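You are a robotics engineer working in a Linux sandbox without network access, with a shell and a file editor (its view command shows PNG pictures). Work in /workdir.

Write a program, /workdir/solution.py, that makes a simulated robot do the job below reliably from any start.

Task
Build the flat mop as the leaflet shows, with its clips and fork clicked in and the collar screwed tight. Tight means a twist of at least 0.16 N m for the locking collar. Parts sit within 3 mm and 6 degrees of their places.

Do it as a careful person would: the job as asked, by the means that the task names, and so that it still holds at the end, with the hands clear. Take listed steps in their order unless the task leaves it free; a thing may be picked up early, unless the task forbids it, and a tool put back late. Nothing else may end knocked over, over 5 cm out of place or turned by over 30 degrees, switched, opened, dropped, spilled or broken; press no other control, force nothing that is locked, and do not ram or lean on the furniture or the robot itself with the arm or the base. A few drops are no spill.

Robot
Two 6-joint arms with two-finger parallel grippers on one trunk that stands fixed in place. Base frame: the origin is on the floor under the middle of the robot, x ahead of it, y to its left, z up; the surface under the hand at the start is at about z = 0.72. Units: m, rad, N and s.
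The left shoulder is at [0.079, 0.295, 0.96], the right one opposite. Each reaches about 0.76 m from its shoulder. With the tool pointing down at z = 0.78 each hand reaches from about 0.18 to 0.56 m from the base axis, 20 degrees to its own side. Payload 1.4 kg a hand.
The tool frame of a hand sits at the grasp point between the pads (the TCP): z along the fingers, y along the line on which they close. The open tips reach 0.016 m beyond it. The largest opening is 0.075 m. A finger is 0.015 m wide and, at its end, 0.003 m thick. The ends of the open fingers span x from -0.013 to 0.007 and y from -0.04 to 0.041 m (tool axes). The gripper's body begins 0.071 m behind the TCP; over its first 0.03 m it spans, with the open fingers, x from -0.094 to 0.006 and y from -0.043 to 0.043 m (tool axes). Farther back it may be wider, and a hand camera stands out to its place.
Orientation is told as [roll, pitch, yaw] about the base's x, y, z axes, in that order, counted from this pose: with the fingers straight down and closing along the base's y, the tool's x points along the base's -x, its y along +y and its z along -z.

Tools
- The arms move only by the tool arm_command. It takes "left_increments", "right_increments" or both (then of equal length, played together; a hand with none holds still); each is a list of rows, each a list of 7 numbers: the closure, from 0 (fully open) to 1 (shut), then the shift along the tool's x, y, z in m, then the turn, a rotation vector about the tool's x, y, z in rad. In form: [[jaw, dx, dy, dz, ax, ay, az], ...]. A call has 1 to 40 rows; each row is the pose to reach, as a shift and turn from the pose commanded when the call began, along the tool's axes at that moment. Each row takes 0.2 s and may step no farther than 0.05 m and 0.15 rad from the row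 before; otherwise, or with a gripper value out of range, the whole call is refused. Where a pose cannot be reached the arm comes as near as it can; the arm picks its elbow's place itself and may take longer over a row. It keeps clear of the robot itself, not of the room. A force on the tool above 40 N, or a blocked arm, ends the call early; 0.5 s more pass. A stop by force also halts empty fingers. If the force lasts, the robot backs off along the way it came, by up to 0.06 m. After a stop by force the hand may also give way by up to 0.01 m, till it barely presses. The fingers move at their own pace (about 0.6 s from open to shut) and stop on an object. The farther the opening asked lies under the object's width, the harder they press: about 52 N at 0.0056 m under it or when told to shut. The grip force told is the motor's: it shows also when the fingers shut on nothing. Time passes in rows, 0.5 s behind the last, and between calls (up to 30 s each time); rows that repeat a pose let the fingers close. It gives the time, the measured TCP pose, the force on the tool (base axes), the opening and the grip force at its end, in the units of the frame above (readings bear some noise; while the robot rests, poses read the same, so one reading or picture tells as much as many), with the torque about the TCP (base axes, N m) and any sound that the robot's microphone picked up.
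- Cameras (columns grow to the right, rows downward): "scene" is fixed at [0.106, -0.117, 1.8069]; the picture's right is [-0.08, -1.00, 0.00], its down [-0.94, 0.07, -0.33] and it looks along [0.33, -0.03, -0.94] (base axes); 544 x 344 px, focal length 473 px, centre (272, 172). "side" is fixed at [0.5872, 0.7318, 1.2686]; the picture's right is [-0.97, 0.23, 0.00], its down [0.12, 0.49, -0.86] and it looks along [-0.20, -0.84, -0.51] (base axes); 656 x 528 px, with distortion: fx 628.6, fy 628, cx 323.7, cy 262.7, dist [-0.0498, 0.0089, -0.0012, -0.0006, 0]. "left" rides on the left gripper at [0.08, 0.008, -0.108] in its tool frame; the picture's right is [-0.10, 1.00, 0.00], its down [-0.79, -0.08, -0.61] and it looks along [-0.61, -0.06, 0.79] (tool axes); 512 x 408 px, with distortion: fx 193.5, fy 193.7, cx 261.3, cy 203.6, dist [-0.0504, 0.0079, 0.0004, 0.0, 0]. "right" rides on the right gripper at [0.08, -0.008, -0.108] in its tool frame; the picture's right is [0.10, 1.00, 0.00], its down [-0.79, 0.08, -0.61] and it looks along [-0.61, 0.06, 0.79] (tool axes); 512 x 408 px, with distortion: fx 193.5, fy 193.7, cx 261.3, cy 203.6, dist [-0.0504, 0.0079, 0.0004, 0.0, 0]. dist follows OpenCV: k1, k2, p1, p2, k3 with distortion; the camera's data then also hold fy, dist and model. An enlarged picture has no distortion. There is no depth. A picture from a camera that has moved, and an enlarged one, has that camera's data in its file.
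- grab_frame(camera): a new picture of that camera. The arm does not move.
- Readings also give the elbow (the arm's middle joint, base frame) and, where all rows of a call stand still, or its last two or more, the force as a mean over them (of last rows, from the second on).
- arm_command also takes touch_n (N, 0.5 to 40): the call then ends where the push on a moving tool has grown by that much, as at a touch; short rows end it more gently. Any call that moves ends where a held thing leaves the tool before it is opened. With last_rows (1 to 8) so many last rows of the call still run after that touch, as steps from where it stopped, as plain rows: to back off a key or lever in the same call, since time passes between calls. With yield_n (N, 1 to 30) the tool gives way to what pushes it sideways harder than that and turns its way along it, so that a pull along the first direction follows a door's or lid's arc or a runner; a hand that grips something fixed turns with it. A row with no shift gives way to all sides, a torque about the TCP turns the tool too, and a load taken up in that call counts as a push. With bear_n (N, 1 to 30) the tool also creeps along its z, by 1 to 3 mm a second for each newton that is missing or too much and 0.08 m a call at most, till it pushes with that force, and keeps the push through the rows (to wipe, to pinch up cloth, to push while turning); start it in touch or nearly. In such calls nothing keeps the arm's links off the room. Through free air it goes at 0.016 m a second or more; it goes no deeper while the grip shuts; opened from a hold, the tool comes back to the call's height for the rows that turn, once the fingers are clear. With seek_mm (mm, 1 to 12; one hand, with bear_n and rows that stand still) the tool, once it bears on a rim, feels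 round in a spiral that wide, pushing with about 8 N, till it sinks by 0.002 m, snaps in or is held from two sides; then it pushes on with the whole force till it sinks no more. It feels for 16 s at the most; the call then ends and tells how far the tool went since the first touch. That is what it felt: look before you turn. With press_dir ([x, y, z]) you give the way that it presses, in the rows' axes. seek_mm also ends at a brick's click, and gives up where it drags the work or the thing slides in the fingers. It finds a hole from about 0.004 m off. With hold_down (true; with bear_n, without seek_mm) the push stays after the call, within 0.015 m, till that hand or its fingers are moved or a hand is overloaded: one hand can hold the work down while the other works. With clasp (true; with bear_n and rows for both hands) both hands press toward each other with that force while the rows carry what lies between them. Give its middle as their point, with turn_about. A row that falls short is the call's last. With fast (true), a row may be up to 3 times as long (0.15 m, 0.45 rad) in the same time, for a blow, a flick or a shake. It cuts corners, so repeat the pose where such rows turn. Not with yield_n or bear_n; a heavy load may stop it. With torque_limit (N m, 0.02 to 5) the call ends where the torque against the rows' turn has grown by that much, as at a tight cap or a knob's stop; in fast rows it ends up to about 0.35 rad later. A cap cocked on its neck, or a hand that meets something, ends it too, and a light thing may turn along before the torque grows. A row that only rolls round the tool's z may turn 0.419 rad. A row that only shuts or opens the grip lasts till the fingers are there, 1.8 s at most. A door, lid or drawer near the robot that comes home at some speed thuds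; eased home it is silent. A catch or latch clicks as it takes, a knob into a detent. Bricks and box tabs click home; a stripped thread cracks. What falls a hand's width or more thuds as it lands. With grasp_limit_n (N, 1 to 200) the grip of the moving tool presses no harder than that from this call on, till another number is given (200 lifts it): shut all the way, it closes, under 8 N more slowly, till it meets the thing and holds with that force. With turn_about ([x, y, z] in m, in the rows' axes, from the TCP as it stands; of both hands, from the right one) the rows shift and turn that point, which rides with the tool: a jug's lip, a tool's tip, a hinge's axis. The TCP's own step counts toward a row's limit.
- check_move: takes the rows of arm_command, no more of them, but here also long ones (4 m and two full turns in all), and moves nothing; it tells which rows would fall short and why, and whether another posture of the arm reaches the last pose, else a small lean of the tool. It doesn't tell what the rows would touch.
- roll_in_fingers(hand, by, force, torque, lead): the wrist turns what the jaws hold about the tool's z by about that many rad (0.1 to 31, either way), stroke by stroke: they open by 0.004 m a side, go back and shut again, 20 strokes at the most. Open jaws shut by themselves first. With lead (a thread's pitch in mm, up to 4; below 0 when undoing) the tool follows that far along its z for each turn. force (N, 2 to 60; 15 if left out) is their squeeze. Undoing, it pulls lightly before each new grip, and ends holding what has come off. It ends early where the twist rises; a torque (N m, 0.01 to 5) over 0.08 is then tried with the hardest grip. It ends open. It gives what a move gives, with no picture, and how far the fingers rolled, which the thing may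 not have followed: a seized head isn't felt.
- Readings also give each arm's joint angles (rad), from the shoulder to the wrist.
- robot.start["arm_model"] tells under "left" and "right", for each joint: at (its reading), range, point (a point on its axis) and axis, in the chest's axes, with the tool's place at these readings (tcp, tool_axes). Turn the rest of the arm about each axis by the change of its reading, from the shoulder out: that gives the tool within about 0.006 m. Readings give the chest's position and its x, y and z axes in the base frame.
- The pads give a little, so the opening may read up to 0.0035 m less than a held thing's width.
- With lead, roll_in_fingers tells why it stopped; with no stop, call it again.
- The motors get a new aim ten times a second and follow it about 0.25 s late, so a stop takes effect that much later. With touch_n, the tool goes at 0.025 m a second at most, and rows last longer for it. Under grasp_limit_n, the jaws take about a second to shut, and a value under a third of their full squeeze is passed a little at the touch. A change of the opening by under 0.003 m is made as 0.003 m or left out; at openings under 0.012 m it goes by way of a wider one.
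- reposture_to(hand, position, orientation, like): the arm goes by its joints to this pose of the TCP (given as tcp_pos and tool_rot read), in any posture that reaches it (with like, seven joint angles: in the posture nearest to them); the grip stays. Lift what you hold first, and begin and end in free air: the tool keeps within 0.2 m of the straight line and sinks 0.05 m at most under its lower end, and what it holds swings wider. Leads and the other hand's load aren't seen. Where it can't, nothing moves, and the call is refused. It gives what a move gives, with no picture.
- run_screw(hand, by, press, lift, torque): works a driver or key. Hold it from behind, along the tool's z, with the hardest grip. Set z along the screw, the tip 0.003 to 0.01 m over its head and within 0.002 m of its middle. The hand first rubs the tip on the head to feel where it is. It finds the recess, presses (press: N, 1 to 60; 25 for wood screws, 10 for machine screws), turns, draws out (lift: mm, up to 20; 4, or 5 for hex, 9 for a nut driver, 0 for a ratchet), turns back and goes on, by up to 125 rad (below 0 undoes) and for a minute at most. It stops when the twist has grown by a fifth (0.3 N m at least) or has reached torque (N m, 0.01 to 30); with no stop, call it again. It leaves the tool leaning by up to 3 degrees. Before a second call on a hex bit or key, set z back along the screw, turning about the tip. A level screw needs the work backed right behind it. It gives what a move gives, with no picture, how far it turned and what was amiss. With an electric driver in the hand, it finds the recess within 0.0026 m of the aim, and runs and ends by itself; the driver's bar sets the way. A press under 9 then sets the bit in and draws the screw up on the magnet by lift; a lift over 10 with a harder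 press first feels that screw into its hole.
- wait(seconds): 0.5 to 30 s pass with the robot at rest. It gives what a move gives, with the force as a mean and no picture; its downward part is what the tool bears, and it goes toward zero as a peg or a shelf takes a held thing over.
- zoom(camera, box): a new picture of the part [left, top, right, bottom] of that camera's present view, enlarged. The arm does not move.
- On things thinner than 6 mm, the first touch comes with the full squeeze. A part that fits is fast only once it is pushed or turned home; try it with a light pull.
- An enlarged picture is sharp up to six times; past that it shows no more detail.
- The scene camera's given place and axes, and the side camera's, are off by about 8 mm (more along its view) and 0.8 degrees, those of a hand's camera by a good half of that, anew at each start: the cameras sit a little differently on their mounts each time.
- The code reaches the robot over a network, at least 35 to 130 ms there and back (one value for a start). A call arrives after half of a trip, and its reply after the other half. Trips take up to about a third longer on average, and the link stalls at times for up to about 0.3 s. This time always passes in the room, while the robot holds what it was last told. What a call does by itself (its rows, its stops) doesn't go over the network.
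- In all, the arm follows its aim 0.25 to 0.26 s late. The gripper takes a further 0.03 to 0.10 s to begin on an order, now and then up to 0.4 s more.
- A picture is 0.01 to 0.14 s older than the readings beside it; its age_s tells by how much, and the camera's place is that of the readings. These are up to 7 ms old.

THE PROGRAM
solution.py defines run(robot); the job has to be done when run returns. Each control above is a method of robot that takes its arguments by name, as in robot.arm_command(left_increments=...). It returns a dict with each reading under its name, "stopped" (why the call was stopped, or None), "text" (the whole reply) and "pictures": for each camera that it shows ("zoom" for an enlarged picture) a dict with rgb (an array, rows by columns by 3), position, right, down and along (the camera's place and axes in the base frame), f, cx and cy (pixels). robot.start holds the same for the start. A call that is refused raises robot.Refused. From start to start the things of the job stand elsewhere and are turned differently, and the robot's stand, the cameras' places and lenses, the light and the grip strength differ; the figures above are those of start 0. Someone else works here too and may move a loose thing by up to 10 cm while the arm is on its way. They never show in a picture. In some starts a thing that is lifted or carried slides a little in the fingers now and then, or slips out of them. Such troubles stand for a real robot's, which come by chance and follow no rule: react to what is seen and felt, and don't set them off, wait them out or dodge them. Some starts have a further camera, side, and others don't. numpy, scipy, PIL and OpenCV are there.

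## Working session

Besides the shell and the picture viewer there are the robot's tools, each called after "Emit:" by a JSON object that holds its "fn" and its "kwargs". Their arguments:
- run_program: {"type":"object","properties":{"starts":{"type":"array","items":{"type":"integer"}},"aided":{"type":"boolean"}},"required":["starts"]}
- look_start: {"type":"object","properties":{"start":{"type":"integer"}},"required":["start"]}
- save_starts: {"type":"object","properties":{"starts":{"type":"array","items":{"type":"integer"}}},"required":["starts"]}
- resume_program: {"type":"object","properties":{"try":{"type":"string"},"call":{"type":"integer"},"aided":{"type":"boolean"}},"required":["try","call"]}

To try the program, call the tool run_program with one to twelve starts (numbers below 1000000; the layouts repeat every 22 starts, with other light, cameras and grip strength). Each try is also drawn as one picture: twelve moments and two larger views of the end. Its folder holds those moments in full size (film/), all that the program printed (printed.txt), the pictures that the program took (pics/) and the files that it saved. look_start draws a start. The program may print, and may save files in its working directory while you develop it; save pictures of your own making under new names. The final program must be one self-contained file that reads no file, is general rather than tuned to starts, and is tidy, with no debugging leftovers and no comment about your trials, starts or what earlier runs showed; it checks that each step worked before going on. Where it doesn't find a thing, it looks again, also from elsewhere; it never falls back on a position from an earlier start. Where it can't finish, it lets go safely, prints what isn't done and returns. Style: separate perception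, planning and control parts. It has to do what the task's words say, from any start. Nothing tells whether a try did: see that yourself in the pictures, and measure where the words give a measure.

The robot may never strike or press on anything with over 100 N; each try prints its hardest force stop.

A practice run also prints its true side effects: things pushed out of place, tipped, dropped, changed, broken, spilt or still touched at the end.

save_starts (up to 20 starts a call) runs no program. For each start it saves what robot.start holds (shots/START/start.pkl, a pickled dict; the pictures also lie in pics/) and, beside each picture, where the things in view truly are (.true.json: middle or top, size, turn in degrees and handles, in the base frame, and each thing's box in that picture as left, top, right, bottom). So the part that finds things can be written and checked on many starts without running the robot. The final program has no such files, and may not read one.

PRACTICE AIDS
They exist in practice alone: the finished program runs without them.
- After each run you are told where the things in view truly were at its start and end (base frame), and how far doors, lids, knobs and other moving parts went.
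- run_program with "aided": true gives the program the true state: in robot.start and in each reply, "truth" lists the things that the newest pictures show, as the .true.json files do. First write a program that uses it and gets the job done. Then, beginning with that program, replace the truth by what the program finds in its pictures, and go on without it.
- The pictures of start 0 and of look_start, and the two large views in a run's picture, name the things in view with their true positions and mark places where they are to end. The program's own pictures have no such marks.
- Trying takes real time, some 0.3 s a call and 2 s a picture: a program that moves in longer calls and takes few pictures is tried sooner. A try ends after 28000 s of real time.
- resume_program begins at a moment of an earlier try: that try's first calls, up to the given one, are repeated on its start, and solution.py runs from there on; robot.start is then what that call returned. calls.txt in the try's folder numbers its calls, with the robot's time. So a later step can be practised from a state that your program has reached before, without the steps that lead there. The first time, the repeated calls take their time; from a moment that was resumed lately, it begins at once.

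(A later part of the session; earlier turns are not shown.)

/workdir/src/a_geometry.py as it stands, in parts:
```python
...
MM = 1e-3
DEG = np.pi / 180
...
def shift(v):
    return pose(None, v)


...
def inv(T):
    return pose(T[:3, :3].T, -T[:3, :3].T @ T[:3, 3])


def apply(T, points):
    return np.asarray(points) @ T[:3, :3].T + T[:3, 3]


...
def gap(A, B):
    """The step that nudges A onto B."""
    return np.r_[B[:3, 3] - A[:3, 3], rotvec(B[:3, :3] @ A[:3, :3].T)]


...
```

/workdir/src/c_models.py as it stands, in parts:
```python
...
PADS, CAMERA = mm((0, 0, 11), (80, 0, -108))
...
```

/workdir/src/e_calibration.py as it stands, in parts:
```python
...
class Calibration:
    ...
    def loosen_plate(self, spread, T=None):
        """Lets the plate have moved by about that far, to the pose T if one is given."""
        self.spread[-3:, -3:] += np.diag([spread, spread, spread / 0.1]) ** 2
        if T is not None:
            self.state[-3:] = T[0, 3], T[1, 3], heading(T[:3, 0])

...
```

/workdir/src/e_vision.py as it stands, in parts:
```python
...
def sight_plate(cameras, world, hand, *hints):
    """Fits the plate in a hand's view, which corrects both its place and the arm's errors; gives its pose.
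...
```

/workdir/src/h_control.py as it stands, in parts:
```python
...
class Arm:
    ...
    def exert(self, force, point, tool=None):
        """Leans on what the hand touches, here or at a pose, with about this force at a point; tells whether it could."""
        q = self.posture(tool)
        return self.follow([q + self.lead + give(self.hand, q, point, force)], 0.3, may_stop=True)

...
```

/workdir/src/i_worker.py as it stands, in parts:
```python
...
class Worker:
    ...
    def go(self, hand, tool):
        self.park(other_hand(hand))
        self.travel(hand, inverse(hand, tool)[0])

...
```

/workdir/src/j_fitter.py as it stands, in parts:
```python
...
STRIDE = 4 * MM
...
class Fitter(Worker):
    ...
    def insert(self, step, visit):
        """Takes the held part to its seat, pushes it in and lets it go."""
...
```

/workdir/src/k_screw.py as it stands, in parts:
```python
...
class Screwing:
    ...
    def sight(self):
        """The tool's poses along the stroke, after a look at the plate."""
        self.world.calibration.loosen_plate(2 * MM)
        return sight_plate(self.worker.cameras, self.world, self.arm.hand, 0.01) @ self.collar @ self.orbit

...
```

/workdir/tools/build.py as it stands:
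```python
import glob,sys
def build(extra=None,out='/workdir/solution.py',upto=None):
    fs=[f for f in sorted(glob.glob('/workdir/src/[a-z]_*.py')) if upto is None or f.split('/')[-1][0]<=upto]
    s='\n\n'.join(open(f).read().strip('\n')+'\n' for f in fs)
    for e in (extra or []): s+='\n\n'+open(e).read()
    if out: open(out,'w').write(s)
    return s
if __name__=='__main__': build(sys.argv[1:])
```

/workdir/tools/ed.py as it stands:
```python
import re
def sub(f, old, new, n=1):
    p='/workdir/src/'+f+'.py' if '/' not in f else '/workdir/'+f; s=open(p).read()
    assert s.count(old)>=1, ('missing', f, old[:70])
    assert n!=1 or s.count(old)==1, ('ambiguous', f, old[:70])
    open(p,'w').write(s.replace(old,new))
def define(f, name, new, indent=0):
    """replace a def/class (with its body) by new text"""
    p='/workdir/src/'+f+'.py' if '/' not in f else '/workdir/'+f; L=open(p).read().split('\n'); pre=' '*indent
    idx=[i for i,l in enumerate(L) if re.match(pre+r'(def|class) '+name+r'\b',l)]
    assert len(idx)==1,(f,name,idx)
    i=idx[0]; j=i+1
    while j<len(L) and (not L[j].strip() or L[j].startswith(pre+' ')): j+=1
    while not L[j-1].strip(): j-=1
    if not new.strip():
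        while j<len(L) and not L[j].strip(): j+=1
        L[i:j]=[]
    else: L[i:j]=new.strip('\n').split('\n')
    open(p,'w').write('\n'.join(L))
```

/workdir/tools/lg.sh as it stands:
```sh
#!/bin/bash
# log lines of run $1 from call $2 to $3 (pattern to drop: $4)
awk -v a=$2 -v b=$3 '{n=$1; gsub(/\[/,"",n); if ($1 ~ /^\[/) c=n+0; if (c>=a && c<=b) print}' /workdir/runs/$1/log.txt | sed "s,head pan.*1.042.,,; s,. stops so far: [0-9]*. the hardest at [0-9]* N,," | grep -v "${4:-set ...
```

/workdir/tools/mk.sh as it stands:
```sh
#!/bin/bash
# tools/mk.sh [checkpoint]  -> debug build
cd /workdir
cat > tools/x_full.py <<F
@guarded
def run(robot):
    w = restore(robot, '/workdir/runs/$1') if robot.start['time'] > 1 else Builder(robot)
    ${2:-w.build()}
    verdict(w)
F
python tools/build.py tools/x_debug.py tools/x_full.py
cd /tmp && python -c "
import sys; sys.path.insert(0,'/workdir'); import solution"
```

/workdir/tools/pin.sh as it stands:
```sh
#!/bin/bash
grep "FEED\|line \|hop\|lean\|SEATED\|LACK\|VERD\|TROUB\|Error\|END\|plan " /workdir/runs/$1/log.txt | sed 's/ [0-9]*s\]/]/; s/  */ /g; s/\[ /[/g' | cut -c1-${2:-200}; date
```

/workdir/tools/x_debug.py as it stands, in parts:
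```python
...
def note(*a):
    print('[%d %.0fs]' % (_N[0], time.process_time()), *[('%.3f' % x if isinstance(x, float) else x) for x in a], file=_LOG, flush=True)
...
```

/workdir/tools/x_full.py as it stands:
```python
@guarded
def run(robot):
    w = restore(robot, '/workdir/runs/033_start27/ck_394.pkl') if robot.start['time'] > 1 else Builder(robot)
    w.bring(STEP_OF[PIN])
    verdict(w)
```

```bash
cd /workdir; tools/pin.sh 039_start27
```

```text
[394] plan r26 cost 1.397 at [0.38 -0.12 0.77] spare 191
[399] line 0 [-11.14 -3.03 -7.26] [1.93 -0.23 -0.4 ]
[405] line 1 [0.24 0.01 0.44] [0.02 -0.04 0.06]
[407] FEED 0.000 left 45.646 [2.59 0.17 -0.39] [-45.65 -0.12 0.35 0.18 0.06 -0.22]
[409] FEED 0 left 42.510 [0.68 -0.65 -0.5 ] [-42.51 0.12 0.6 -0.01 0.08 0.01]
[411] FEED 0.216 left 40.477 [0.47 -0.2 0.5 ] [-40.48 0.09 0.15 -0.28 0.22 -0.03]
[413] FEED 0.708 left 38.294 [0.21 -0.96 -0.1 ] [-38.29 -0.38 0.41 -0.18 0.37 0.1 ]
[415] FEED 1.162 left 35.851 [0.1 0.49 1.8 ] [-35.85 -0.53 0.59 -0.31 0.29 0.21]
[417] FEED 1.551 left 33.100 [-0.4 -0.43 0.7 ] [-33.1 -0.51 0.04 -0.28 0.06 0.04]
[419] FEED 1.863 left 30.471 [1.69 0.77 0.6 ] [-30.47 -0.53 0.19 -0.41 0.27 0.12]
[421] FEED 2.206 left 28.493 [2.61 0.25 1.9 ] [-28.49 0.03 0.2 -0.34 0.21 -0.54]
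[423] FEED 2.712 left 28.186 [2.11 0.77 2.5 ] [-28.19 -0.27 -0.51 -0.23 -0.68 -0.28]
[430] line 0 [-19.52 -1.83 -7.87] [2.6 -0.48 0.08]
[437] line 1 [-0.53 -0.53 -0.55] [-0.01 -0.35 0.07]
[441] line 2 [-0.61 0.66 -0.49] [0.15 0.26 0.1 ]
[441] hop [1.5 0. ]
[445] FEED 0.000 left 47.864 [1.4 0.31 -0.6 ] [-47.86 -0.86 -1.02 -0.01 0.32 -0.01]
[447] FEED 0.216 left 42.765 [1.75 -0.89 -0.5 ] [-42.76 0.14 0.11 0.18 -0.11 -0.09]
[449] FEED 0 left 42.304 [2.83 0.32 -4. ] [-42.3 -0.92 0.12 0.06 0.86 0.08]
[451] FEED 0.885 left 42.112 [3.41 1.11 -2.9 ] [-42.11 -1.26 -0.07 -0.08 0.75 0.32]
[453] FEED 1.837 left 41.792 [6.46 0.55 -4.1 ] [-41.79 -1.24 0.2 -0.22 1.07 0.17]
[460] line 0 [-19.34 -1.01 -7.44] [2.44 -0.26 0.27]
[463] line 1 [-0.32 -0.29 0.12] [0.11 0.35 -0.21]
[463] hop [-1.5 0. ]
[469] FEED 0.000 left 44.803 [1.42 -0.51 -0.5 ] [-44.8 -0.3 0.07 0.13 0.2 -0.18]
[471] FEED 0 left 40.004 [2.16 0.04 -0.8 ] [-40. -0.14 -0.61 0.14 0.12 -0.41]
[473] FEED 0 left 35.901 [1.44 -0.42 0.4 ] [-35.9 -0.78 -0.16 -0.02 0.21 0.11]
[475] FEED 0 left 32.132 [1.36 0.11 -0.8 ] [-32.13 -0.66 -0.68 0.04 0.24 -0.05]
[477] FEED 0.058 left 27.520 [1.16 0.16 -0.9 ] [-27.52 -0.43 -0.73 -0.02 0.2 -0.04]
[479] FEED 0 left 24.159 [0.19 -0.55 0.2 ] [-24.16 -0.48 -0.47 -0.03 0.52 -0.02]
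[481] FEED 0.160 left 19.617 [1.83 0.42 -0.1 ] [-19.62 -0.05 -0.88 -0.1 0.38 -0.02]
[483] FEED 0.024 left 15.322 [2.03 0.37 -0.1 ] [-15.32 -0.25 -0.92 -0.07 0.35 -0.08]
[485] FEED 0 left 12.809 [1.57 0.17 -0.1 ] [-12.81 -0.45 -0.8 0.03 0.56 0.01]
[487] FEED 0.372 left 9.565 [0.05 -1.65 0.1 ] [-9.56 -0.15 -0.94 -0.07 0.71 0.06]
[489] FEED 0.561 left 5.519 [-0.32 0.89 0.9 ] [-5.52 -0.46 -0.75 -0.14 0.61 0.06]
[491] FEED 0.549 left 3.000 [1.1 -0.14 0.1 ] [-3. -0.08 -1.01 -0.19 0.49 0.09]
[493] FEED 0.920 left -0.530 [1.74 -0.48 -0.3 ] [0.53 -0.1 -1.38 -0.27 0.38 0.25]
[493] LACK -0.447 [1.8 -0.1 -0.3]
[494] LACK -3.310 [0.5 -0.3 -1.2] True
[501] SEATED pin [-0.6 -0.23 -0.48 0.57 -0.74 1.03] 0.771 err [-0.5 1.2 0.8] true [0.409, -0.114, 0.762] yaw -165.0 tilt 2
[503] SEATED socket [-0.11 0.52 -0.39 1.33 0.59 2.52] 0.901 err [-1.3 0.4 0.1] true [0.42, -0.111, 0.783] yaw 15.0 tilt 0
[503] VERDICT so [0 0 54] y1 t0 | pi [11 0 33] y2 t2 | tu [-21 179 105] y0 t0 | cl [-95 -22 10] y0 t0 | cl [-95 24 10] y0 t0 | cl [95 22 10] y0 t0 | cl [95 -24 10] y0 t0 | fo [0 0 22] y1 t0 | co [141 
[503] END
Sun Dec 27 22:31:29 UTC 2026
```

```bash
cd /workdir; cat > /tmp/e.py <<'E'
import sys; sys.path.insert(0,'/workdir/tools')
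from ed import *
define('j_fitter', 'feed', '''
    def feed(self, arm, plate, home, way):
        """Moves the tool along a way to a pose, both in the plate's frame; gives the plate's pose and what is left to go.

        The push grows while the tool lags. The light plate gives way to a little more, so each stride is checked by sight.
        """
        force, start, lefts = 0.0, plate, [np.inf, np.inf, (home - inv(plate) @ arm.tool)[:3, 3] @ way]
        while 0 < lefts[-1] < lefts[-3] - STRIDE / 2 and force < 3 and np.linalg.norm(gap(start, plate)[:3]) < 0.012:
            ahead, before = plate[:3, :3] @ way, arm.tool
            arm.exert(force * ahead, apply(before, PADS), plate @ shift((STRIDE - lefts[-1]) * way) @ home)
            self.world.calibration.loosen_plate(3 * MM)
            with suppress(Trouble):
                plate = sight_plate(self.cameras, self.world, arm.hand, 0.012, (), self.load)
            lefts.append((home - inv(plate) @ arm.tool)[:3, 3] @ way)
            note("FEED", force, "left", lefts[-1] * 1000, "slid", gap(start, plate)[:3] @ ahead * 1000, arm.push @ plate[:3, :3], gap(home, inv(plate) @ arm.tool)[[1, 2, 4, 5]] * (1000, 1000, 1 / DEG, 1 / DEG))
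            force = max(force + 1 - gap(before, arm.tool)[:3] @ ahead / STRIDE, 0)
        return plate, lefts[-1]
''', 4)
E
python /tmp/e.py; tools/mk.sh 033_start27/ck_394.pkl 'w.bring(STEP_OF[PIN])'
```

```text
(no output)
```

Emit:
{"fn": "resume_program", "kwargs": {"try": "033_start27", "call": 393, "aided": true}}

```text
start 27: the program ran to its end; ended at 793 s after 97 calls; force stops 0; side effects: none; picture: runs/040_start27/film.png
truly, at the start (base frame, m): mop plate middle [0.41, -0.107, 0.729], turned -168.0 degrees; handle socket middle [0.645, -0.304, 0.759], turned -56.0 degrees; pivot pin middle [0.614, -0.088, 0.728], turned -143.0 degrees; handle tube middle [0.481, -0.281, 0.834], turned -56.0 degrees; cloth clip middle [0.5, 0.135, 0.73], turned -147.0 degrees; cloth clip middle [0.541, 0.057, 0.73], turned 12.0 degrees; cloth clip middle [0.621, 0.058, 0.73], turned -107.0 degrees; cloth clip middle [0.575, 0.198, 0.73], turned -5.0 degrees; swivel fork middle [0.367, 0.061, 0.736], turned 71.0 degrees; locking collar middle [0.305, -0.238, 0.733], turned -25.0 degrees; brown card box right back ear middle [0.422, 0.578, 0.721], turned to 0.0 degrees (shut 90.0, open 0.0); brown card box right lid wing middle [0.432, 0.471, 0.721], turned to 0.0 degrees (shut 90.0, open 0.0); handle stand middle [0.481, -0.281, 0.745], turned -56.0 degrees; brown card box right side middle [0.422, 0.687, 0.721], turned to 0.0 degrees (shut 90.0, open 0.0); brown card box lid middle [0.533, 0.474, 0.721], turned to 0.0 degrees (shut 90.0, open 0.0); brown card box back wall middle [0.533, 0.578, 0.721], turned to -0.0 degrees (shut 90.0, open 0.0)
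truly, at the end (base frame, m): mop plate middle [0.415, -0.11, 0.729], turned -168.0 degrees; handle socket middle [0.415, -0.11, 0.783], turned 13.0 degrees; pivot pin middle [0.404, -0.113, 0.762], turned -167.0 degrees; handle tube middle [0.481, -0.281, 0.834], turned -56.0 degrees; cloth clip middle [0.503, -0.069, 0.739], turned -74.0 degrees; cloth clip middle [0.512, -0.113, 0.739], turned -53.0 degrees; cloth clip middle [0.326, -0.152, 0.739], turned -173.0 degrees; cloth clip middle [0.317, -0.107, 0.739], turned 159.0 degrees; swivel fork middle [0.415, -0.11, 0.751], turned 13.0 degrees; locking collar middle [0.305, -0.238, 0.733], turned -25.0 degrees; handle stand middle [0.481, -0.281, 0.745], turned -56.0 degrees; brown card box right lid wing middle [0.432, 0.471, 0.721], turned to 0.0 degrees (shut 90.0, open 0.0); brown card box right back ear middle [0.422, 0.578, 0.721], turned to 0.0 degrees (shut 90.0, open 0.0); brown card box lid flap middle [0.533, 0.375, 0.721], turned to 0.0 degrees (shut 90.0, open 0.0); brown card box lid middle [0.533, 0.474, 0.721], turned to 0.0 degrees (shut 90.0, open 0.0)
truly, parts that move: brown card box right back ear turns from 90 (shut) to 0 (open) degrees: 0 at the start, 0 to 0 on the way, 0 at the end; brown card box right lid wing turns from 90 (shut) to 0 (open) degrees: 0 at the start, 0 to 0 on the way, 0 at the end; brown card box right side turns from 90 (shut) to 0 (open) degrees: 0 at the start, 0 to 0 on the way, 0 at the end; brown card box lid turns from 90 (shut) to 0 (open) degrees: 0 at the start, 0 to 0 on the way, 0 at the end; brown card box back wall turns from 90 (shut) to 0 (open) degrees: -0 at the start, -0 to -0 on the way, -0 at the end; brown card box lid flap turns from 90 (shut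) to 0 (open) degrees: 0 at the start, 0 to 0 on the way, 0 at the end
```

```bash
cd /workdir; tools/pin.sh 040_start27 130;  tools/mk.sh 031_start10/ck_483.pkl 'w.bring(STEP_OF[PIN])'; sed -n 481,483p runs/031_start10/calls.txt
```

```text
[394] plan r26 cost 1.397 at [0.38 -0.12 0.77] spare 191
[399] line 0 [-11.35 -0.44 -10.63] [1.71 -1.07 -0.8 ]
[406] line 1 [-0.98 -0.74 0.47] [0.09 0.01 -0.19]
[412] line 2 [-0.6 0.41 0.24] [-0.06 0.01 -0.11]
[414] FEED 0.000 left 45.680 slid -0.174 [0.31 -0.47 0.8 ] [0.26 0.86 -0.05 -0.14]
[416] FEED 0 left 41.053 slid -0.264 [1.68 1.18 -0.8 ] [-0.06 0.18 0.14 -0.21]
[418] FEED 0 left 36.531 slid -0.360 [1.57 0.19 -0.2 ] [-0.16 0.08 0.01 -0.26]
[420] FEED 0 left 32.484 slid -0.486 [1.27 -0.26 -0.8 ] [0. 0.06 0.1 -0.32]
[422] FEED 0.016 left 27.811 slid -0.408 [1.49 0.3 -0.4 ] [-0.35 -0.19 0.09 -0.02]
[424] FEED 0 left 24.944 slid -0.218 [1.37 -0.8 0.4 ] [-0.09 -0.5 0.27 0.05]
[426] FEED 0.238 left 20.812 slid -0.269 [2.44 0.41 -0.29] [-0.68 0.03 0.27 -0.1 ]
[428] FEED 0.208 left 16.315 slid -0.340 [1.55 0.09 -0.6 ] [-0.54 -0.34 0.06 -0.16]
[430] FEED 0.105 left 12.400 slid -0.350 [1.34 0.03 -1.2 ] [-0.5 -0.47 -0. -0.16]
[432] FEED 0.138 left 9.331 slid -0.525 [2.24 -0.05 -0.5 ] [-0.61 -0.32 0.23 -0.13]
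[434] FEED 0.414 left 6.863 slid -0.035 [1.41 -0.6 -0.8 ] [-0.62 -0.52 0.24 -0.18]
[436] FEED 0.679 left 2.115 slid 0.382 [2.62 1.3 0.9 ] [-0.3 -0.67 0.06 -0.14]
[438] FEED 0.394 left 0.598 slid 0.306 [2.2 0.26 -0.1 ] [-0.41 -0.73 0.22 0. ]
[440] FEED 1.021 left 0.339 slid 1.794 [2.16 -0.43 -1.6 ] [-0.89 -0.5 0.54 0.53]
[440] LACK 0.483 [2.2 -0. -1.6]
[441] LACK -1.190 [1.3 1. 0.7] True
[448] SEATED pin [-3.68 -0.3 -0.65 3.07 -1.25 0.83] 0.764 err [1.8 1.6 0.9] true [0.401, -0.113, 0.762] yaw -167.0 tilt 3
[458] FEED 0.000 left 14.281 slid -0.214 [1.61 -0.12 -0.8 ] [-0.25 -1.7 0.01 0.3 ]
[460] FEED 0.222 left 10.139 slid 0.052 [1.98 0.22 -1.4 ] [0.4 0.14 -0.07 0.06]
[462] FEED 0.140 left 6.868 slid -0.232 [0.94 0.12 -0.2 ] [0.45 0.33 -0.1 -0.02]
[464] FEED 0.390 left 5.692 slid 0.455 [1.73 -0.55 -1.1 ] [0.03 0.24 0.39 -0.02]
[466] FEED 0.924 left 3.730 slid 0.535 [0.08 0.39 -0.8 ] [-0.06 0.43 0.49 -0.07]
[468] FEED 1.421 left 2.255 slid 0.898 [4.84 -0.25 -1.11] [0.2 1. 0.44 0. ]
[470] FEED 1.966 left 1.968 slid 1.166 [3.53 -0.19 -1.8 ] [-0.2 1.72 0.77 0.1 ]
[488] SEATED pin [-0.71 -0.82 -0.12 -1. -0.43 1.52] 0.943 err [0.5 0.3 0.7] true [0.404, -0.113, 0.762] yaw -167.0 tilt 2
[490] SEATED socket [-0.06 -0.64 -0.75 -0.43 0.13 0.98] 0.773 err [-0.3 -0.5 0.1] true [0.415, -0.11, 0.783] yaw 13.0 tilt 0
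[490] VERDICT so [0 0 54] y1 t0 | pi [11 1 33] y1 t2 | tu [-29 181 105] y0 t0 | cl [-95 -22 10] y0 t0 | cl [-94 23 10] y0 t0 | cl 
[490] END
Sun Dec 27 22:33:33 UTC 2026
481 814.8 s arm_command
482 816.6 s arm_command
483 816.7 s zoom
```

Emit:
{"fn": "resume_program", "kwargs": {"try": "031_start10", "call": 482, "aided": true}}

```text
start 10: the program ran to its end; ended at 1180 s after 265 calls; force stops 1, the hardest at 40 N; side effects: none; picture: runs/041_start10/film.png
truly, at the start (base frame, m): mop plate middle [0.434, -0.162, 0.729], turned 30.0 degrees; handle socket middle [0.457, -0.32, 0.759], turned 105.0 degrees; pivot pin middle [0.716, -0.194, 0.728], turned 158.0 degrees; handle tube middle [0.549, -0.399, 0.834], turned -110.0 degrees; cloth clip middle [0.499, 0.085, 0.73], turned -88.0 degrees; cloth clip middle [0.441, 0.045, 0.73], turned -83.0 degrees; cloth clip middle [0.621, -0.092, 0.73], turned 168.0 degrees; cloth clip middle [0.72, 0.083, 0.73], turned 35.0 degrees; swivel fork middle [0.356, 0.121, 0.736], turned 83.0 degrees; locking collar middle [0.31, -0.406, 0.733], turned 99.0 degrees; handle stand middle [0.549, -0.399, 0.745], turned -110.0 degrees; brown card box lid flap middle [0.533, 0.275, 0.721], turned to 0.0 degrees (shut 90.0, open 0.0); brown card box right lid wing middle [0.432, 0.371, 0.721], turned to 0.0 degrees (shut 90.0, open 0.0)
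truly, at the end (base frame, m): mop plate middle [0.541, -0.127, 0.729], turned 28.0 degrees; handle socket middle [0.541, -0.127, 0.783], turned -153.0 degrees; pivot pin middle [0.532, -0.132, 0.762], turned -153.0 degrees; handle tube middle [0.549, -0.399, 0.834], turned -110.0 degrees; cloth clip middle [0.447, -0.152, 0.739], turned -101.0 degrees; cloth clip middle [0.636, -0.102, 0.739], turned 22.0 degrees; cloth clip middle [0.468, -0.192, 0.739], turned -127.0 degrees; cloth clip middle [0.614, -0.062, 0.739], turned -55.0 degrees; swivel fork middle [0.541, -0.127, 0.751], turned 27.0 degrees; locking collar middle [0.31, -0.406, 0.733], turned 99.0 degrees; handle stand middle [0.549, -0.399, 0.745], turned -110.0 degrees; brown card box right lid wing middle [0.432, 0.371, 0.721], turned to 0.0 degrees (shut 90.0, open 0.0); brown card box right back ear middle [0.422, 0.478, 0.721], turned to 0.0 degrees (shut 90.0, open 0.0); brown card box right side middle [0.422, 0.587, 0.721], turned to 0.0 degrees (shut 90.0, open 0.0); brown card box lid middle [0.533, 0.374, 0.721], turned to 0.0 degrees (shut 90.0, open 0.0); brown card box lid flap middle [0.533, 0.275, 0.721], turned to 0.0 degrees (shut 90.0, open 0.0)
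truly, parts that move: brown card box lid flap turns from 90 (shut) to 0 (open) degrees: 0 at the start, 0 to 0 on the way, 0 at the end; brown card box right lid wing turns from 90 (shut) to 0 (open) degrees: 0 at the start, 0 to 0 on the way, 0 at the end; brown card box right back ear turns from 90 (shut) to 0 (open) degrees: 0 at the start, 0 to 0 on the way, 0 at the end; brown card box right side turns from 90 (shut) to 0 (open) degrees: 0 at the start, 0 to 0 on the way, 0 at the end; brown card box lid turns from 90 (shut) to 0 (open) degrees: 0 at the start, 0 to 0 on the way, 0 at the end; brown card box left lid wing turns from 90 (shut) to 0 (open) degrees: 0 at the start, 0 to 0 on the way, 0 at the end; brown card box back wall turns from 90 (shut) to 0 (open) degrees: -0 at the start, -0 to -0 on the way, -0 at the end; brown card box left back ear turns from 90 (shut) to 0 (open) degrees: 0 at the start, 0 to 0 on the way, 0 at the end
```

```bash
cd /workdir; tools/pin.sh 041_start10 130;  tools/mk.sh 033_start26/ck_510.pkl 'w.load.troubles=1; w.recover(); w.build()'; ls runs/033_start26/ck_5*; sed -n 508,511p runs/033_start26/calls.txt
```

```text
[483] plan r54 cost 3.008 at [0.48 -0.15 0.77] spare 150
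[487] line 0 [-8.59 0.34 -1.48] [1.83 -0.51 0.46]
[494] line 1 [-0.45 0.31 -0.24] [0.29 -0.17 -0.19]
[496] FEED 0.000 left 46.983 slid -0.229 [1.07 0.11 -1. ] [0.8 -1.17 0.19 -0.17]
[498] FEED 0.200 left 42.966 slid -0.350 [0.09 -0.05 -1.3 ] [1.15 -1.36 0.2 -0.11]
[500] FEED 0.234 left 38.034 slid -0.254 [1.01 -0.65 -0.4 ] [-0.09 -0.01 -0.2 -0.11]
[502] FEED 0 left 35.307 slid -0.039 [1.27 0.46 0.4 ] [-1.01 -3.22 0.37 -0.19]
[504] FEED 0.266 left 32.030 slid 0.083 [1.69 -0.45 -1.3 ] [-0.5 -2.49 0.48 -0.28]
[506] FEED 0.410 left 31.262 slid 0.338 [3.4 0.22 -2.01] [-0.81 -4.14 0.85 -0.36]
[508] FEED 1.161 left 30.053 slid 0.713 [1.53 0.54 -1.71] [-1.21 -4.29 0.58 -0.39]
[514] line 0 [-9.88 -2.21 0.01] [1.6 -0.46 0.76]
[521] line 1 [-0.02 0.59 -0.28] [0.14 0.01 -0.12]
[521] hop [1.5 0. ]
[527] FEED 0.000 left 46.182 slid 0.062 [0.98 -0.07 -0.8 ] [0.28 -0.86 0.38 -0.15]
[529] FEED 0.284 left 42.203 slid -0.190 [0.12 1.07 -0.5 ] [1.34 -1.47 0.3 -0.11]
[531] FEED 0.336 left 36.905 slid -0.049 [1.09 -0.93 -1.2 ] [0.25 0.94 -0.03 -0.24]
[533] FEED 0 left 33.724 slid -0.158 [1.49 0.45 -0.2 ] [0.73 -2.13 0.28 -0.09]
[535] FEED 0.217 left 32.039 slid 0.107 [3.04 -0.03 -1.91] [0.32 -2.42 0.73 -0.13]
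[537] FEED 0.746 left 31.351 slid 0.879 [3.19 0.67 -2.71] [0.41 -2.42 0.74 -0.4 ]
[539] FEED 1.388 left 30.696 slid 2.104 [2.64 0.07 -2.8 ] [0.06 -2.32 0.46 -0.36]
[545] line 0 [-11.82 -0.69 1.19] [1.84 -0.32 0.72]
[550] line 1 [1.19 0.28 0.39] [-0.31 0.03 0.11]
[550] hop [-1.5 0. ]
[555] FEED 0.000 left 44.487 slid -0.079 [1.01 -0.43 -1.8 ] [-0.07 -1.32 0.38 -0.16]
[557] FEED 0.019 left 40.945 slid 0.115 [0.76 0.16 -0.5 ] [0.49 -1. 0.21 -0.09]
[559] FEED 0.073 left 36.305 slid 0.395 [1.48 0.23 -0.1 ] [0.41 0.21 0.18 0.16]
[561] FEED 0 left 31.666 slid 0.091 [1.77 -0.71 -0.8 ] [-0.24 -1.13 0.24 0.14]
[563] FEED 0 left 31.980 slid 0.961 [3.99 0.27 -3.1 ] [-0.5 -1.65 0.42 0.21]
[565] FEED 0.844 left 31.789 slid 3.573 [4. 0.7 -1.61] [-0.97 -1.67 0.34 -0.03]
[571] line 0 [-15.67 -2.26 0.05] [1.74 -0.28 0.62]
[578] line 1 [1.01 -0.32 1.41] [0.1 0.29 -0.08]
[582] line 2 [-0.94 -0.02 -0.04] [0.1 -0.19 0.14]
[582] hop [0. 1.5]
[587] FEED 0.000 left 47.111 slid -0.203 [1.25 0.02 0.1 ] [-0.09 -1.14 0.08 0.17]
[589] FEED 0 left 43.146 slid -0.076 [0.99 0.16 -0.9 ] [0.39 -0.26 -0.01 0.36]
[591] FEED 0 left 38.699 slid -0.072 [1.18 0.5 -1.1 ] [-0.27 -1.07 0.08 -0.03]
[593] FEED 0 left 34.405 slid 0.077 [2.18 -0.37 -0.3 ] [0.37 -1.89 0.17 -0.12]
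[595] FEED 0 left 31.907 slid -0.163 [1.75 0.54 -2.1 ] [0.1 -4.21 0.62 0.11]
[597] FEED 0.437 left 30.864 slid 0.589 [2.71 -0.65 -0.9 ] [1.05 -4.19 0.28 0.28]
[599] FEED 0.972 left 30.118 slid 2.683 [2.86 0.07 -2.1 ] [1.38 -4.04 0.36 0.44]
[605] line 0 [-18.61 -1.26 -0.56] [1.85 -0.44 0.55]
[613] line 1 [-4.78 -0.5 20.82] [-8.39 16.34 0.09]
[619] line 2 [-1.48 -0.52 -0.34] [-0.07 0.29 0.43]
[619] hop [0. -1.5]
[622] FEED 0.000 left 46.535 slid -0.334 [0.68 0.43 -0.4 ] [0.18 0.02 0.46 0.1 ]
[624] FEED 0 left 43.273 slid -0.526 [1.3 0.33 -0.8 ] [-0.16 -0.46 0.56 0.11]
[626] FEED 0.230 left 43.159 slid -0.442 [2.06 0.27 -0.6 ] [0.03 -2.09 1.24 0.11]
[628] FEED 1.184 left 43.136 slid -0.128 [2.51 0.26 -1.5 ] [0.2 -2.59 1.38 -0.11]
[634] line 0 [-17.81 -1.11 0.47] [1.39 -0.19 0.88]
[639] line 1 [-0.1 -0.03 0.08] [0.11 -0.09 -0.06]
[639] hop [3. 0.]
[643] FEED 0.000 left 46.012 slid -0.309 [0.98 -0.07 -0.6 ] [-0.59 -0.79 0.37 0.02]
[645] FEED 0.119 left 43.328 slid -0.046 [2.14 -0.22 -0.7 ] [-0.29 -1.06 0.44 0.07]
[647] FEED 0.384 left 43.188 slid 0.113 [3.13 -0.29 -0.6 ] [0.01 -2.4 1.05 0.1 ]
[649] FEED 1.306 left 43.240 slid 0.476 [3.92 -0.71 -1.5 ] [0.13 -2.73 1.13 0. ]
[655] line 0 [-19.42 -1.1 0.61] [1.38 -0.36 0.64]
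[660] line 1 [-1.08 -0.12 -0.09] [0.13 -0.06 0.1 ]
[662] FEED 0.000 left 45.772 slid -0.949 [1.56 -0.48 0.1 ] [0.25 -0.88 -0.02 0.1 ]
[664] FEED 0 left 42.216 slid -0.724 [1.25 0.02 -0.3 ] [0.4 -0.67 0.04 0.13]
[666] FEED 0.063 left 41.943 slid -0.479 [3.77 0.5 -3.9 ] [0.62 0.17 0.78 0.01]
[668] FEED 0.939 left 41.830 slid -0.217 [4.94 -1.13 -4.7 ] [0.79 0.3 0.89 -0.09]
[674] line 0 [-18.53 -0.73 1.01] [1.33 -0.36 0.33]
[682] line 1 [0.2 0.11 0.01] [-0.07 -0.05 -0.25]
[682] hop [-3. 0.]
[686] FEED 0.000 left 45.858 slid -0.364 [1.79 -0.04 -0.6 ] [-0.04 -1.05 0.23 0.07]
[688] FEED 0.117 left 42.213 slid -0.354 [2.01 -0.04 0. ] [-0.6 -0.75 0.46 0.06]
[690] FEED 0.204 left 39.390 slid -0.322 [1.91 -0.44 0. ] [-0.12 -0.39 0.75 0.08]
[692] FEED 0.490 left 36.953 slid -0.453 [1.16 0.06 -0.2 ] [-0.01 -0.57 0.57 0.16]
[694] FEED 0.923 left 32.714 slid -0.057 [0.58 -0.19 0.3 ] [-0.19 -1.18 0.12 0.1 ]
[696] FEED 0.766 left 28.437 slid -0.664 [1.55 -0.7 1.2 ] [-0.35 -1.19 0.24 0.16]
[698] FEED 0.841 left 26.350 slid -0.219 [2.1 0.13 0.4 ] [-0.45 -1.05 0.6 0.17]
[700] FEED 1.209 left 21.427 slid -0.278 [2.08 0.94 -0.6 ] [-0.26 -1.33 0.25 0.33]
[702] FEED 0.991 left 18.506 slid -0.454 [1.25 -0.21 0. ] [-0.31 -1.51 0.22 0.3 ]
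[704] FEED 1.300 left 14.568 slid -0.062 [-0.08 0.27 0.9 ] [-0.48 -1.52 0.37 0.21]
[706] FEED 1.222 left 11.774 slid 0.070 [1.98 0.77 -0.4 ] [0.13 -1.36 0.17 0.31]
[708] FEED 1.496 left 6.970 slid -0.200 [2.07 0.49 0.5 ] [-0.45 -1.8 0.1 0.08]
[710] FEED 1.365 left 2.802 slid -0.053 [2.03 0.63 0.4 ] [-0.35 -2. -0.07 0.06]
[712] FEED 1.288 left -1.765 slid -0.536 [2.11 0.58 0.61] [-0.51 -2.25 -0.08 0.15]
[712] LACK -1.780 [1.6 1.5 0.6]
[713] LACK -3.292 [2.1 0.9 -0.8] True
[719] SEATED pin [-0.68 0.29 -0.8 -5.91 -2.07 -1.04] 0.856 err [-9.2 1.6 0.3] true [0.531, -0.132, 0.762] yaw -153.0 tilt 10
[731] SEATED pin [-0.28 0.03 -0.45 -6.89 -0.9 -0.39] 0.786 err [-6.1 3.5 0.3] true [0.531, -0.132, 0.762] yaw -153.0 tilt 12
[745] SEATED pin [-0.6 0.61 -0.49 -0.69 -1.55 -1.32] 0.753 err [-7.2 2.4 0.1] true [0.532, -0.132, 0.762] yaw -153.0 tilt 3
[747] SEATED socket [-1.11 0.72 -0.32 0.57 0.6 -0.3 ] 0.820 err [-6.9 2.3 -0.5] true [0.541, -0.127, 0.783] yaw -153.0 tilt 0
[747] VERDICT so [0 0 54] y-1 t0 | pi [-10 0 33] y-1 t3 | tu [-121 -244 105] y0 t0 | cl [-95 22 10] y0 t0 | cl [96 -23 10] y0 t0 |
[747] END
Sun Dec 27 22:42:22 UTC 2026
runs/033_start26/ck_510.pkl
runs/033_start26/ck_529.pkl
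508 853.8 s zoom
509 855.5 s arm_command
510 858.0 s arm_command
511 864.0 s arm_command
```

```bash
cd /workdir; tools/lg.sh 041_start10 597 620 'cmd .*| $\|CHECKPOINT\|fused' 230
```

```text
[597] plate 0.55 0.80 n104 err [-8.1 2.4 -0.3] true [0.538, -0.128, 0.729] yaw 28.0 tilt 0 yaw 27.9
[597] FEED 0.437 left 30.864 slid 0.589 [2.71 -0.65 -0.9] [1.05 -4.19 0.28 0.28]
[599] plate 0.59 0.80 n107 err [-7.7 1.3 0.1] true [0.54, -0.127, 0.729] yaw 28.0 tilt 0 yaw 27.8
[599] FEED 0.972 left 30.118 slid 2.683 [2.86 0.07 -2.1] [1.38 -4.04 0.36 0.44]
[603] settle [-2.35 -3.67 -0.14]
[603] lead [-8.82 29.61 -1.83 -48.3 -29.15 16.6] run [-1. -1. 1. -1. -1. -1.] q [0.27 0.51 2.64 -1.06 -0.18 -0.21] [2.19 2.78 -1.43]
[604] slid? 0.699 0.623 [-2.85 -0.01 4.62] 0.117
[604] load 1.00 0.95 n18 [-0.7 0. 1.16 -0.01 -0.02 0.02] err [-2.9 5.5 -9.5] true [0.466, -0.168, 0.772] yaw -153.0 tilt 17
[605] plate 0.75 0.78 n161 err [-7.4 2.1 0.3] true [0.54, -0.127, 0.729] yaw 28.0 tilt 0 yaw 27.8
[605] line 0 [-18.61 -1.26 -0.56] [1.85 -0.44 0.55]
[606] settle [-1.72 0.25 -1.75]
[607] settle [1.57 0.92 1.97]
[608] settle [0.56 -0.65 0.84]
[609] settle [1.1 -0.55 0.59]
[610] settle [-0.8 -0.24 -1.33]
[611] settle [-0.93 -0.24 -1.11]
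[611] lead [-7.16 27.81 -2.16 -49.09 -25.31 13.77] run [-1. -1. 1. -1. -1. -1.] q [0.28 0.52 2.58 -1.01 -0.18 -0.21] [2.46 2.82 -0.94]
[612] slid? 0.441 0.553 [-2.77 -0.22 4.46] -0.050
[612] slid? 0.441 0.839 [0.19 -0.34 -0.15] -18.630
[612] load 0.89 0.90 n33 [0.19 -0.34 -0.15 0.24 -18.63 -0.09] err [-4.8 4.1 0.6] true [0.481, -0.159, 0.771] yaw -152.0 tilt 18
[613] plate 0.60 0.87 n169 err [-8. 2.2 -0.] true [0.54, -0.127, 0.729] yaw 28.0 tilt 0 yaw 27.9
[613] line 1 [-4.78 -0.5 20.82] [-8.39 16.34 0.09]
[614] settle [3.33 1.3 -2.09]
[615] settle [2.36 -0.19 -0.97]
[616] settle [2.15 -0.31 -0.58]
[617] settle [0.25 -0.35 -0.43]
[617] lead [-7.07 15.08 2.44 -31.8 -29.94 5.85] run [-1. -1. 1. -1. -1. -1.] q [0.31 0.46 2.28 -0.33 -0.12 -0.23] [2.32 2.99 -2.26]
[618] slid? 0.798 0.801 [0.73 0.24 -0.9] 0.029
[618] load 0.92 0.78 n33 [0.42 0.22 -0.4 0.09 -0.05 0.21] err [-5.7 3.5 -0.6] true [0.484, -0.157, 0.762] yaw -152.0 tilt 1
[619] plate 0.87 0.89 n173 err [-7.3 2.5 -0.2] true [0.54, -0.127, 0.729] yaw 28.0 tilt 0 yaw 27.9
[619] line 2 [-1.48 -0.52 -0.34] [-0.07 0.29 0.43]
[619] hop [0. -1.5]
[620] settle [0.19 -0.15 -0.11]
[620] lead [-5.78 14.88 1.31 -29.56 -26.73 5.54] run [-1. -1. 1. -1. -1. -1.] q [0.31 0.46 2.28 -0.33 -0.12 -0.23] [1.58 2.99 -2.21]
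```

```bash
cd /workdir; grep " load " runs/041_start10/log.txt | sed 's/ [0-9]*s\]/]/; s/  */ /g; s/\[ /[/g' | cut -c1-170; ls runs/041_start10/fit_*load.jpg | tr '\n' ' '
```

```text
[486] load 0.94 0.95 n18 [-0.69 0.25 1.05 -0.05 -0.02 0.09] err [-4.8 5.6 -9.1] true [0.467, -0.166, 0.771] yaw -154.0 tilt 16
[493] load 0.84 0.95 n18 [-0.72 0.12 1.06 0. -0.02 -0. ] err [-3.3 6.2 -9.3] true [0.473, -0.163, 0.771] yaw -153.0 tilt 17
[513] load 0.98 0.95 n18 [-0.81 0.16 1.14 -0.02 -0.02 0.03] err [-3.7 6. -10.3] true [0.467, -0.168, 0.773] yaw -153.0 tilt 17
[520] load 0.79 0.95 n18 [-0.66 -0.07 0.99 0.01 -0.01 -0.02] err [-3.3 5.1 -9.7] true [0.474, -0.161, 0.771] yaw -152.0 tilt 18
[544] load 0.79 0.94 n18 [-0.61 0.11 0.75 -0.02 -0.01 0.03] err [-2.8 5.1 -9.9] true [0.466, -0.166, 0.774] yaw -153.0 tilt 17
[549] load 0.77 0.95 n18 [-0.67 0.08 1.01 -0.01 -0.01 0.01] err [-3.3 5.4 -10.2] true [0.477, -0.16, 0.772] yaw -153.0 tilt 18
[570] load 1.00 0.95 n18 [-0.7 0.02 1.13 0.03 -0.02 -0.05] err [-3. 5.1 -10.1] true [0.466, -0.168, 0.773] yaw -153.0 tilt 17
[577] load 0.94 0.95 n18 [-0.75 0.11 1.15 -0.02 -0.02 0.03] err [-3.5 5.2 -10.1] true [0.48, -0.159, 0.773] yaw -152.0 tilt 18
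[581] load 0.77 0.95 n18 [-0.66 0.06 1.05 -0. -0.02 0. ] err [-2.9 5.7 -10.3] true [0.478, -0.16, 0.772] yaw -153.0 tilt 18
[604] load 1.00 0.95 n18 [-0.7 0. 1.16 -0.01 -0.02 0.02] err [-2.9 5.5 -9.5] true [0.466, -0.168, 0.772] yaw -153.0 tilt 17
[612] load 0.89 0.90 n33 [0.19 -0.34 -0.15 0.24 -18.63 -0.09] err [-4.8 4.1 0.6] true [0.481, -0.159, 0.771] yaw -152.0 tilt 18
[618] load 0.92 0.78 n33 [0.42 0.22 -0.4 0.09 -0.05 0.21] err [-5.7 3.5 -0.6] true [0.484, -0.157, 0.762] yaw -152.0 tilt 1
[633] load 0.94 0.78 n33 [0.45 0.27 -0.5 0.14 -0.04 0.24] err [-5.3 4.2 0. ] true [0.469, -0.166, 0.763] yaw -153.0 tilt 3
[638] load 0.93 0.75 n33 [0.42 0.25 -0.42 0.11 -0.07 0.2 ] err [-5.7 4.1 -0.3] true [0.485, -0.157, 0.762] yaw -152.0 tilt 1
[654] load 0.90 0.75 n33 [0.44 0.16 -0.46 0.1 -0.1 0.15] err [-5.2 3.4 -1.1] true [0.468, -0.166, 0.764] yaw -153.0 tilt 3
[659] load 0.89 0.76 n33 [0.38 0.34 -0.35 0.14 -0.16 0.27] err [-4.8 3.6 -0.6] true [0.484, -0.157, 0.762] yaw -152.0 tilt 1
[673] load 0.93 0.75 n33 [0.46 0.26 -0.44 0.11 -0.18 0.23] err [-5. 4. -0.5] true [0.469, -0.166, 0.764] yaw -152.0 tilt 2
[681] load 0.90 0.75 n33 [0.48 0.16 -0.51 0.08 -0.2 0.13] err [-6. 3.5 -0.3] true [0.486, -0.156, 0.762] yaw -152.0 tilt 1
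runs/041_start10/fit_486_load.jpg runs/041_start10/fit_493_load.jpg runs/041_start10/fit_513_load.jpg runs/041_start10/fit_520_load.jpg runs/041_start10/fit_544_load.jpg runs/041_start10/fit_549_load.jpg runs/041_start10/fit_570_load.jpg runs/041_start10/fit_577_load.jpg runs/041_start10/fit_581_load.jpg runs/041_start10/fit_604_load.jpg runs/041_start10/fit_612_load.jpg runs/041_start10/fit_618_load.jpg runs/041_start10/fit_633_load.jpg runs/041_start10/fit_638_load.jpg runs/041_start10/fit_654_load.jpg runs/041_start10/fit_659_load.jpg runs/041_start10/fit_673_load.jpg runs/041_start10/fit_681_load.jpg 
```

```bash
cd /workdir; python -c "
import cv2, numpy as np
ims=[cv2.imread('runs/041_start10/fit_%s_load.jpg'%n) for n in (493,612,659)]
cv2.imwrite('/tmp/v.png',np.hstack(ims))"; grep -n "stopped\|force\b" runs/041_start10/log.txt | head -5 | cut -c1-260; cat src/d_perception.py | sed -n 95,279p
```

```text
    across: np.ndarray
    colour: np.ndarray
    outline: np.ndarray
    weight: np.ndarray
    outside: np.ndarray


def visible_edges(shape, T, view, blockers=(), most=400):
    eye = apply(inv(T), view.eye)
    ray = unit(eye - shape.edges[:, :3])
    a, b = (shape.edges[:, 6:9] * ray).sum(axis=1), (shape.edges[:, 9:12] * ray).sum(axis=1)
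    flat = (shape.edges[:, 6:9] * shape.edges[:, 9:12]).sum(axis=1)
    contour, opening = a * b < 0, flat > 0.9999
    crease = (np.minimum(a, b) > 0.17) & (opening | (flat < 0.85))
    keep = np.flatnonzero((contour | crease) & (np.abs((shape.edges[:, 3:6] * ray).sum(axis=1)) < 0.96))
    keep = keep[view.shows(view.project(apply(T, shape.edges[keep, :3])))]
    keep = keep[thinned(len(keep), most)]
    core, tangent, left, right, rest = np.split(shape.edges[keep], [3, 6, 9, 12], axis=1)
    a, b, contour, opening, flat = a[keep, None], b[keep, None], contour[keep], opening[keep], flat[keep, None]
    normal = unit(np.where(contour[:, None], left * np.abs(b) + right * np.abs(a), left + right))
    points, colour = core + rest[:, :1] * normal, rest[:, 1].astype(int)
    sharp = core + rest[:, :1] * (left + right) / (1 + np.maximum(flat, 0))
    world = apply(T, points)
    seen = ~hidden(shape.solids, eye, sharp + 0.1 * MM * normal, -0.03 * MM)
    seen &= ~hidden([*view.blockers, *blockers], view.eye, world + unit(view.eye - world) * 2.5 * MM, 1 * MM)
    seen &= (colour != DARK) | ~hidden(view.blockers, view.eye, 3 * world - 2 * view.eye, 1 * MM)
    outside = points + 2 * MM * normal
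    outline = contour.copy()
    for solid, its_colour in zip(shape.solids, shape.colours):
        outline &= (colour != its_colour) | ~solid.crossed(eye, 3 * (points + 1 * MM * normal) - 2 * eye)
    uv = view.project(world)
    along = unit(view.project(apply(T, points + 0.1 * MM * tangent)) - uv)
    across = np.c_[-along[:, 1], along[:, 0]]
    across *= np.where(((view.project(apply(T, outside)) - uv) * across).sum(axis=1) < 0, -1, 1)[:, None]
    weight = np.where(outline | opening, 1.0, 0.35)
    return Edges(*(column[seen] for column in (points, uv, across, colour, outline, weight, outside)))


def visible_skin(shape, T, view, blockers=(), most=120):
    """Points of the skin that the view shows, in the shape's frame, and their colours."""
    eye = apply(inv(T), view.eye)
    facing = (unit(eye - shape.skin[:, :3]) * shape.skin[:, 3:6]).sum(axis=1)
    skin = shape.skin[facing > 0.15 + 0.7 * (np.arange(len(facing)) * 0.618 % 1)]
    skin = skin[view.shows(view.project(apply(T, skin[:, :3])))]
    skin = skin[thinned(len(skin), most)]
    seen = ~hidden(shape.solids, eye, skin[:, :3] + 0.2 * MM * skin[:, 3:6])
    seen &= ~hidden([*view.blockers, *blockers], view.eye, apply(T, skin[:, :3]), 0.5 * MM)
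    return skin[seen, :3], skin[seen, 6].astype(int)


def trace(view, edges, reach):
    """For each sample, the likeliest picture edge within reach pixels across it: its place and clearness."""
    reach = int(np.clip(np.ceil(reach), 2, 40))
    steps = np.arange(-reach - 3, reach + 4)
    lines = edges.uv[:, None] + steps[:, None] * edges.across[:, None]
    along = np.c_[edges.across[:, 1], -edges.across[:, 0]][:, None]
    profile = sum(sample(view.image, lines + side * along) for side in (-2.6, -1.3, 0, 1.3, 2.6)) / 5
    slope = np.linalg.norm(profile[:, 2:] - profile[:, :-2], axis=2)[:, 1:-1]
    before, here, after = slope[:, :-2], slope[:, 1:-1], slope[:, 2:]
    contrast = here / (profile[:, 3:-3].mean(axis=2) + 25)
    like = view.like(edges.colour, lines)
    inner, outer = like[:, :-6], like[:, 6:]
    doubt = np.where(np.isin(edges.colour, CLEAR_COLOURS), 0.08, 0.45)[:, None]
    fitting = doubt + (1 - doubt) * inner * np.where(edges.outline[:, None], 1 - 0.9 * outer, outer)
    merit = ((here >= before) & (here > after)) * contrast / (contrast + 0.15) * fitting
    best = (merit * np.exp(-(steps[3:-3] / reach) ** 2)).argmax(axis=1)
    before, here, after, contrast, fitting, merit = (
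        column[np.arange(len(best)), best] for column in (before, here, after, contrast, fitting, merit))
    offset = steps[3:-3][best] + np.clip((before - after) / (2 * np.minimum(before - 2 * here + after, -1e-6)), -0.5, 0.5)
    clearness = (merit > 0) * ramp(contrast, 0.03, 0.11) * ramp(fitting, 0, 0.45)
    return edges.uv + offset[:, None] * edges.across, clearness


def belief(shifts, turns, axes=np.eye(3)):
    """The information on a pose that is known within these spreads along and about the given axes."""
    both = np.kron(np.eye(2), axes)
    return both @ np.diag(1 / np.r_[np.broadcast_to(shifts, 3), np.broadcast_to(turns, 3)] ** 2) @ both.T


@dataclass
class Fit:
    """A shape's pose from pictures; the pictures' own information on it and how well they bear it out."""
    pose: np.ndarray
    information: np.ndarray
    support: float
    colour: float
    count: int

    @property
    def score(self):
        return self.support * (0.4 + 0.6 * self.colour) * min(1.0, self.count / 25)


def fit_edges(shape, T, views, prior, reach=3 * MM, blockers=(), expected=None):
    """Moves the shape from T onto the views' edges; the prior holds it near the expected pose."""
    expected = T if expected is None else expected
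    middle = shape.corners.mean(axis=0)
    reaches = [reach, reach]
    while reaches[-1] > 0.9 * MM:
        reaches.append(reaches[-1] * 0.6)
    for reach in reaches + reaches[-1:]:
        found = []
        for view in views:
            edges = visible_edges(shape, T, view, blockers)
            if len(edges.points):
                scale = view.scale(apply(T, middle))
                found.append((view, edges, scale, *trace(view, edges, reach * scale)))
        for _ in range(3):
            information, pull, agreed, total, count = np.zeros((6, 6)), np.zeros(6), 0.0, 1e-9, 0
            for view, edges, scale, targets, clearness in found:
                world = apply(T, edges.points)
                local = (world - view.eye) @ view.camera[:3, :3]
                miss = ((targets - view.project(world)) * edges.across).sum(axis=1)
                slope = np.c_[edges.across, -(edges.across * local[:, :2]).sum(axis=1) / local[:, 2]]
                slope = slope * view.f / local[:, 2:] @ view.camera[:3, :3].T
                jacobian = np.c_[slope, np.cross(world - T[:3, 3], slope)]
                swelling = edges.outline * scale
                spread = np.hypot(0.35, 0.25 * reach * scale)
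                weight = edges.weight * clearness / (1 + (miss / (2 * spread)) ** 2) ** 2 / (3 * spread**2)
                coupling = jacobian.T @ (weight * swelling)
                firmness = weight @ swelling**2 + 1 / OUTLINE_DOUBT**2
                information += jacobian.T @ (jacobian * weight[:, None]) - np.outer(coupling, coupling) / firmness
                pull += jacobian.T @ (weight * miss) - coupling * (weight @ (swelling * miss)) / firmness
                agreed += edges.weight @ (clearness * (np.abs(miss) < np.hypot(0.9, 0.5 * MM * scale)))
                total, count = total + edges.weight.sum(), count + len(miss)
            T = nudge(T, np.linalg.solve(information + prior, pull + prior @ gap(T, expected)))
    likes = [np.zeros(1)]
    for view in views:
        points, colours = visible_skin(shape, T, view, blockers)
        likes.append(view.like(colours, view.project(apply(T, points))))
    return Fit(T, information, agreed / total, float(np.concatenate(likes).mean()), count)


def match(shape, poses, offsets, view, grain, blockers=(), keep=3):
    """The few poses, each shifted by one of the offsets, that look most like the view, for a grid of that grain."""
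    blur = max(0.55 * grain * view.scale(apply(poses[0], shape.corners.mean(axis=0))), 0.7)
    edge_field = cv2.GaussianBlur(view.edge_field, (0, 0), blur) * max(1.0, 1.3 * blur)
    ranked = []
    for T in poses:
        edges = visible_edges(shape, T, view, blockers, most=140)
        skin, colours = visible_skin(shape, T, view, blockers, most=50)
        if len(edges.points) < 12 or not len(skin) or not edges.outline.any():
            continue
        doubled = np.c_[edges.across[:, 0] ** 2 - edges.across[:, 1] ** 2, 2 * edges.across.prod(axis=1)]
        beside = (edges.points + (edges.outside - edges.points) * grain / (2 * MM))[edges.outline][::2]
        on_edges, inside, outside = (view.project(apply(T, points)[:, None] + offsets)
                                     for points in (edges.points, skin, beside))
        lines = np.minimum((sample(edge_field, on_edges) * doubled[:, None]).sum(axis=2), 1)
        merit = (edges.weight @ (lines * view.shows(on_edges, 0)) / edges.weight.sum()
                 + (view.like(colours, inside) * view.shows(inside, 0)).mean(axis=0)
                 - 0.7 * view.like(edges.colour[edges.outline][::2], outside).mean(axis=0))
        ranked += [(merit[k], shift(offsets[k]) @ T) for k in np.argsort(-merit)[:6]]
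    best = []
    for _, T in sorted(ranked, key=lambda item: -item[0]):
        steps = [gap(T, other) for other in best]
        if all(np.linalg.norm(step[:3]) > 2.5 * grain or np.linalg.norm(step[3:]) > 0.4 for step in steps):
            best.append(T)
            if len(best) == keep:
                break
    return best


def disc(radius, grain, u=X, v=Y):
    """Offsets on a grid in the plane of u and v."""
    steps = np.arange(-int(radius / grain), int(radius / grain) + 1) * grain
    a, b = (column.ravel() for column in np.meshgrid(steps, steps))
    return (np.outer(a, u) + np.outer(b, v))[np.hypot(a, b) <= radius]


def rest_poses(kind, place, rests=None):
    """Ways in which a part may lie with its middle over a place, turned in small steps."""
    poses = []
    for rest in kind.rests[:rests]:
        period = kind.period if abs(rest[2, 2]) > 0.99 else 2 * np.pi
        poses += [shift((*place[:2], 0)) @ turn(Z * a) @ rest for a in np.arange(0, max(period, 0.01), 12 * DEG)]
    return poses


def find_near(kind, poses, view, radius, doubt=1.0, blockers=()):
    """The best fit of a part on the table within the radius of these poses; doubt widens the camera's errors."""
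    grain = max(kind.radius / 12, 2 * MM)
    prior = belief((0.02, 0.02, 1.5 * MM * doubt), (0.4 * DEG * doubt, 0.4 * DEG * doubt, 0.3))
    starts = match(kind.shape, poses, disc(radius, grain), view, grain, blockers)
    fits = [fit_edges(kind.shape, T, [view], prior, 1.6 * grain, blockers) for T in starts]
    return max(fits, key=lambda fit: fit.score, default=Fit(poses[0], np.zeros((6, 6)), 0.0, 0.0, 0))
```

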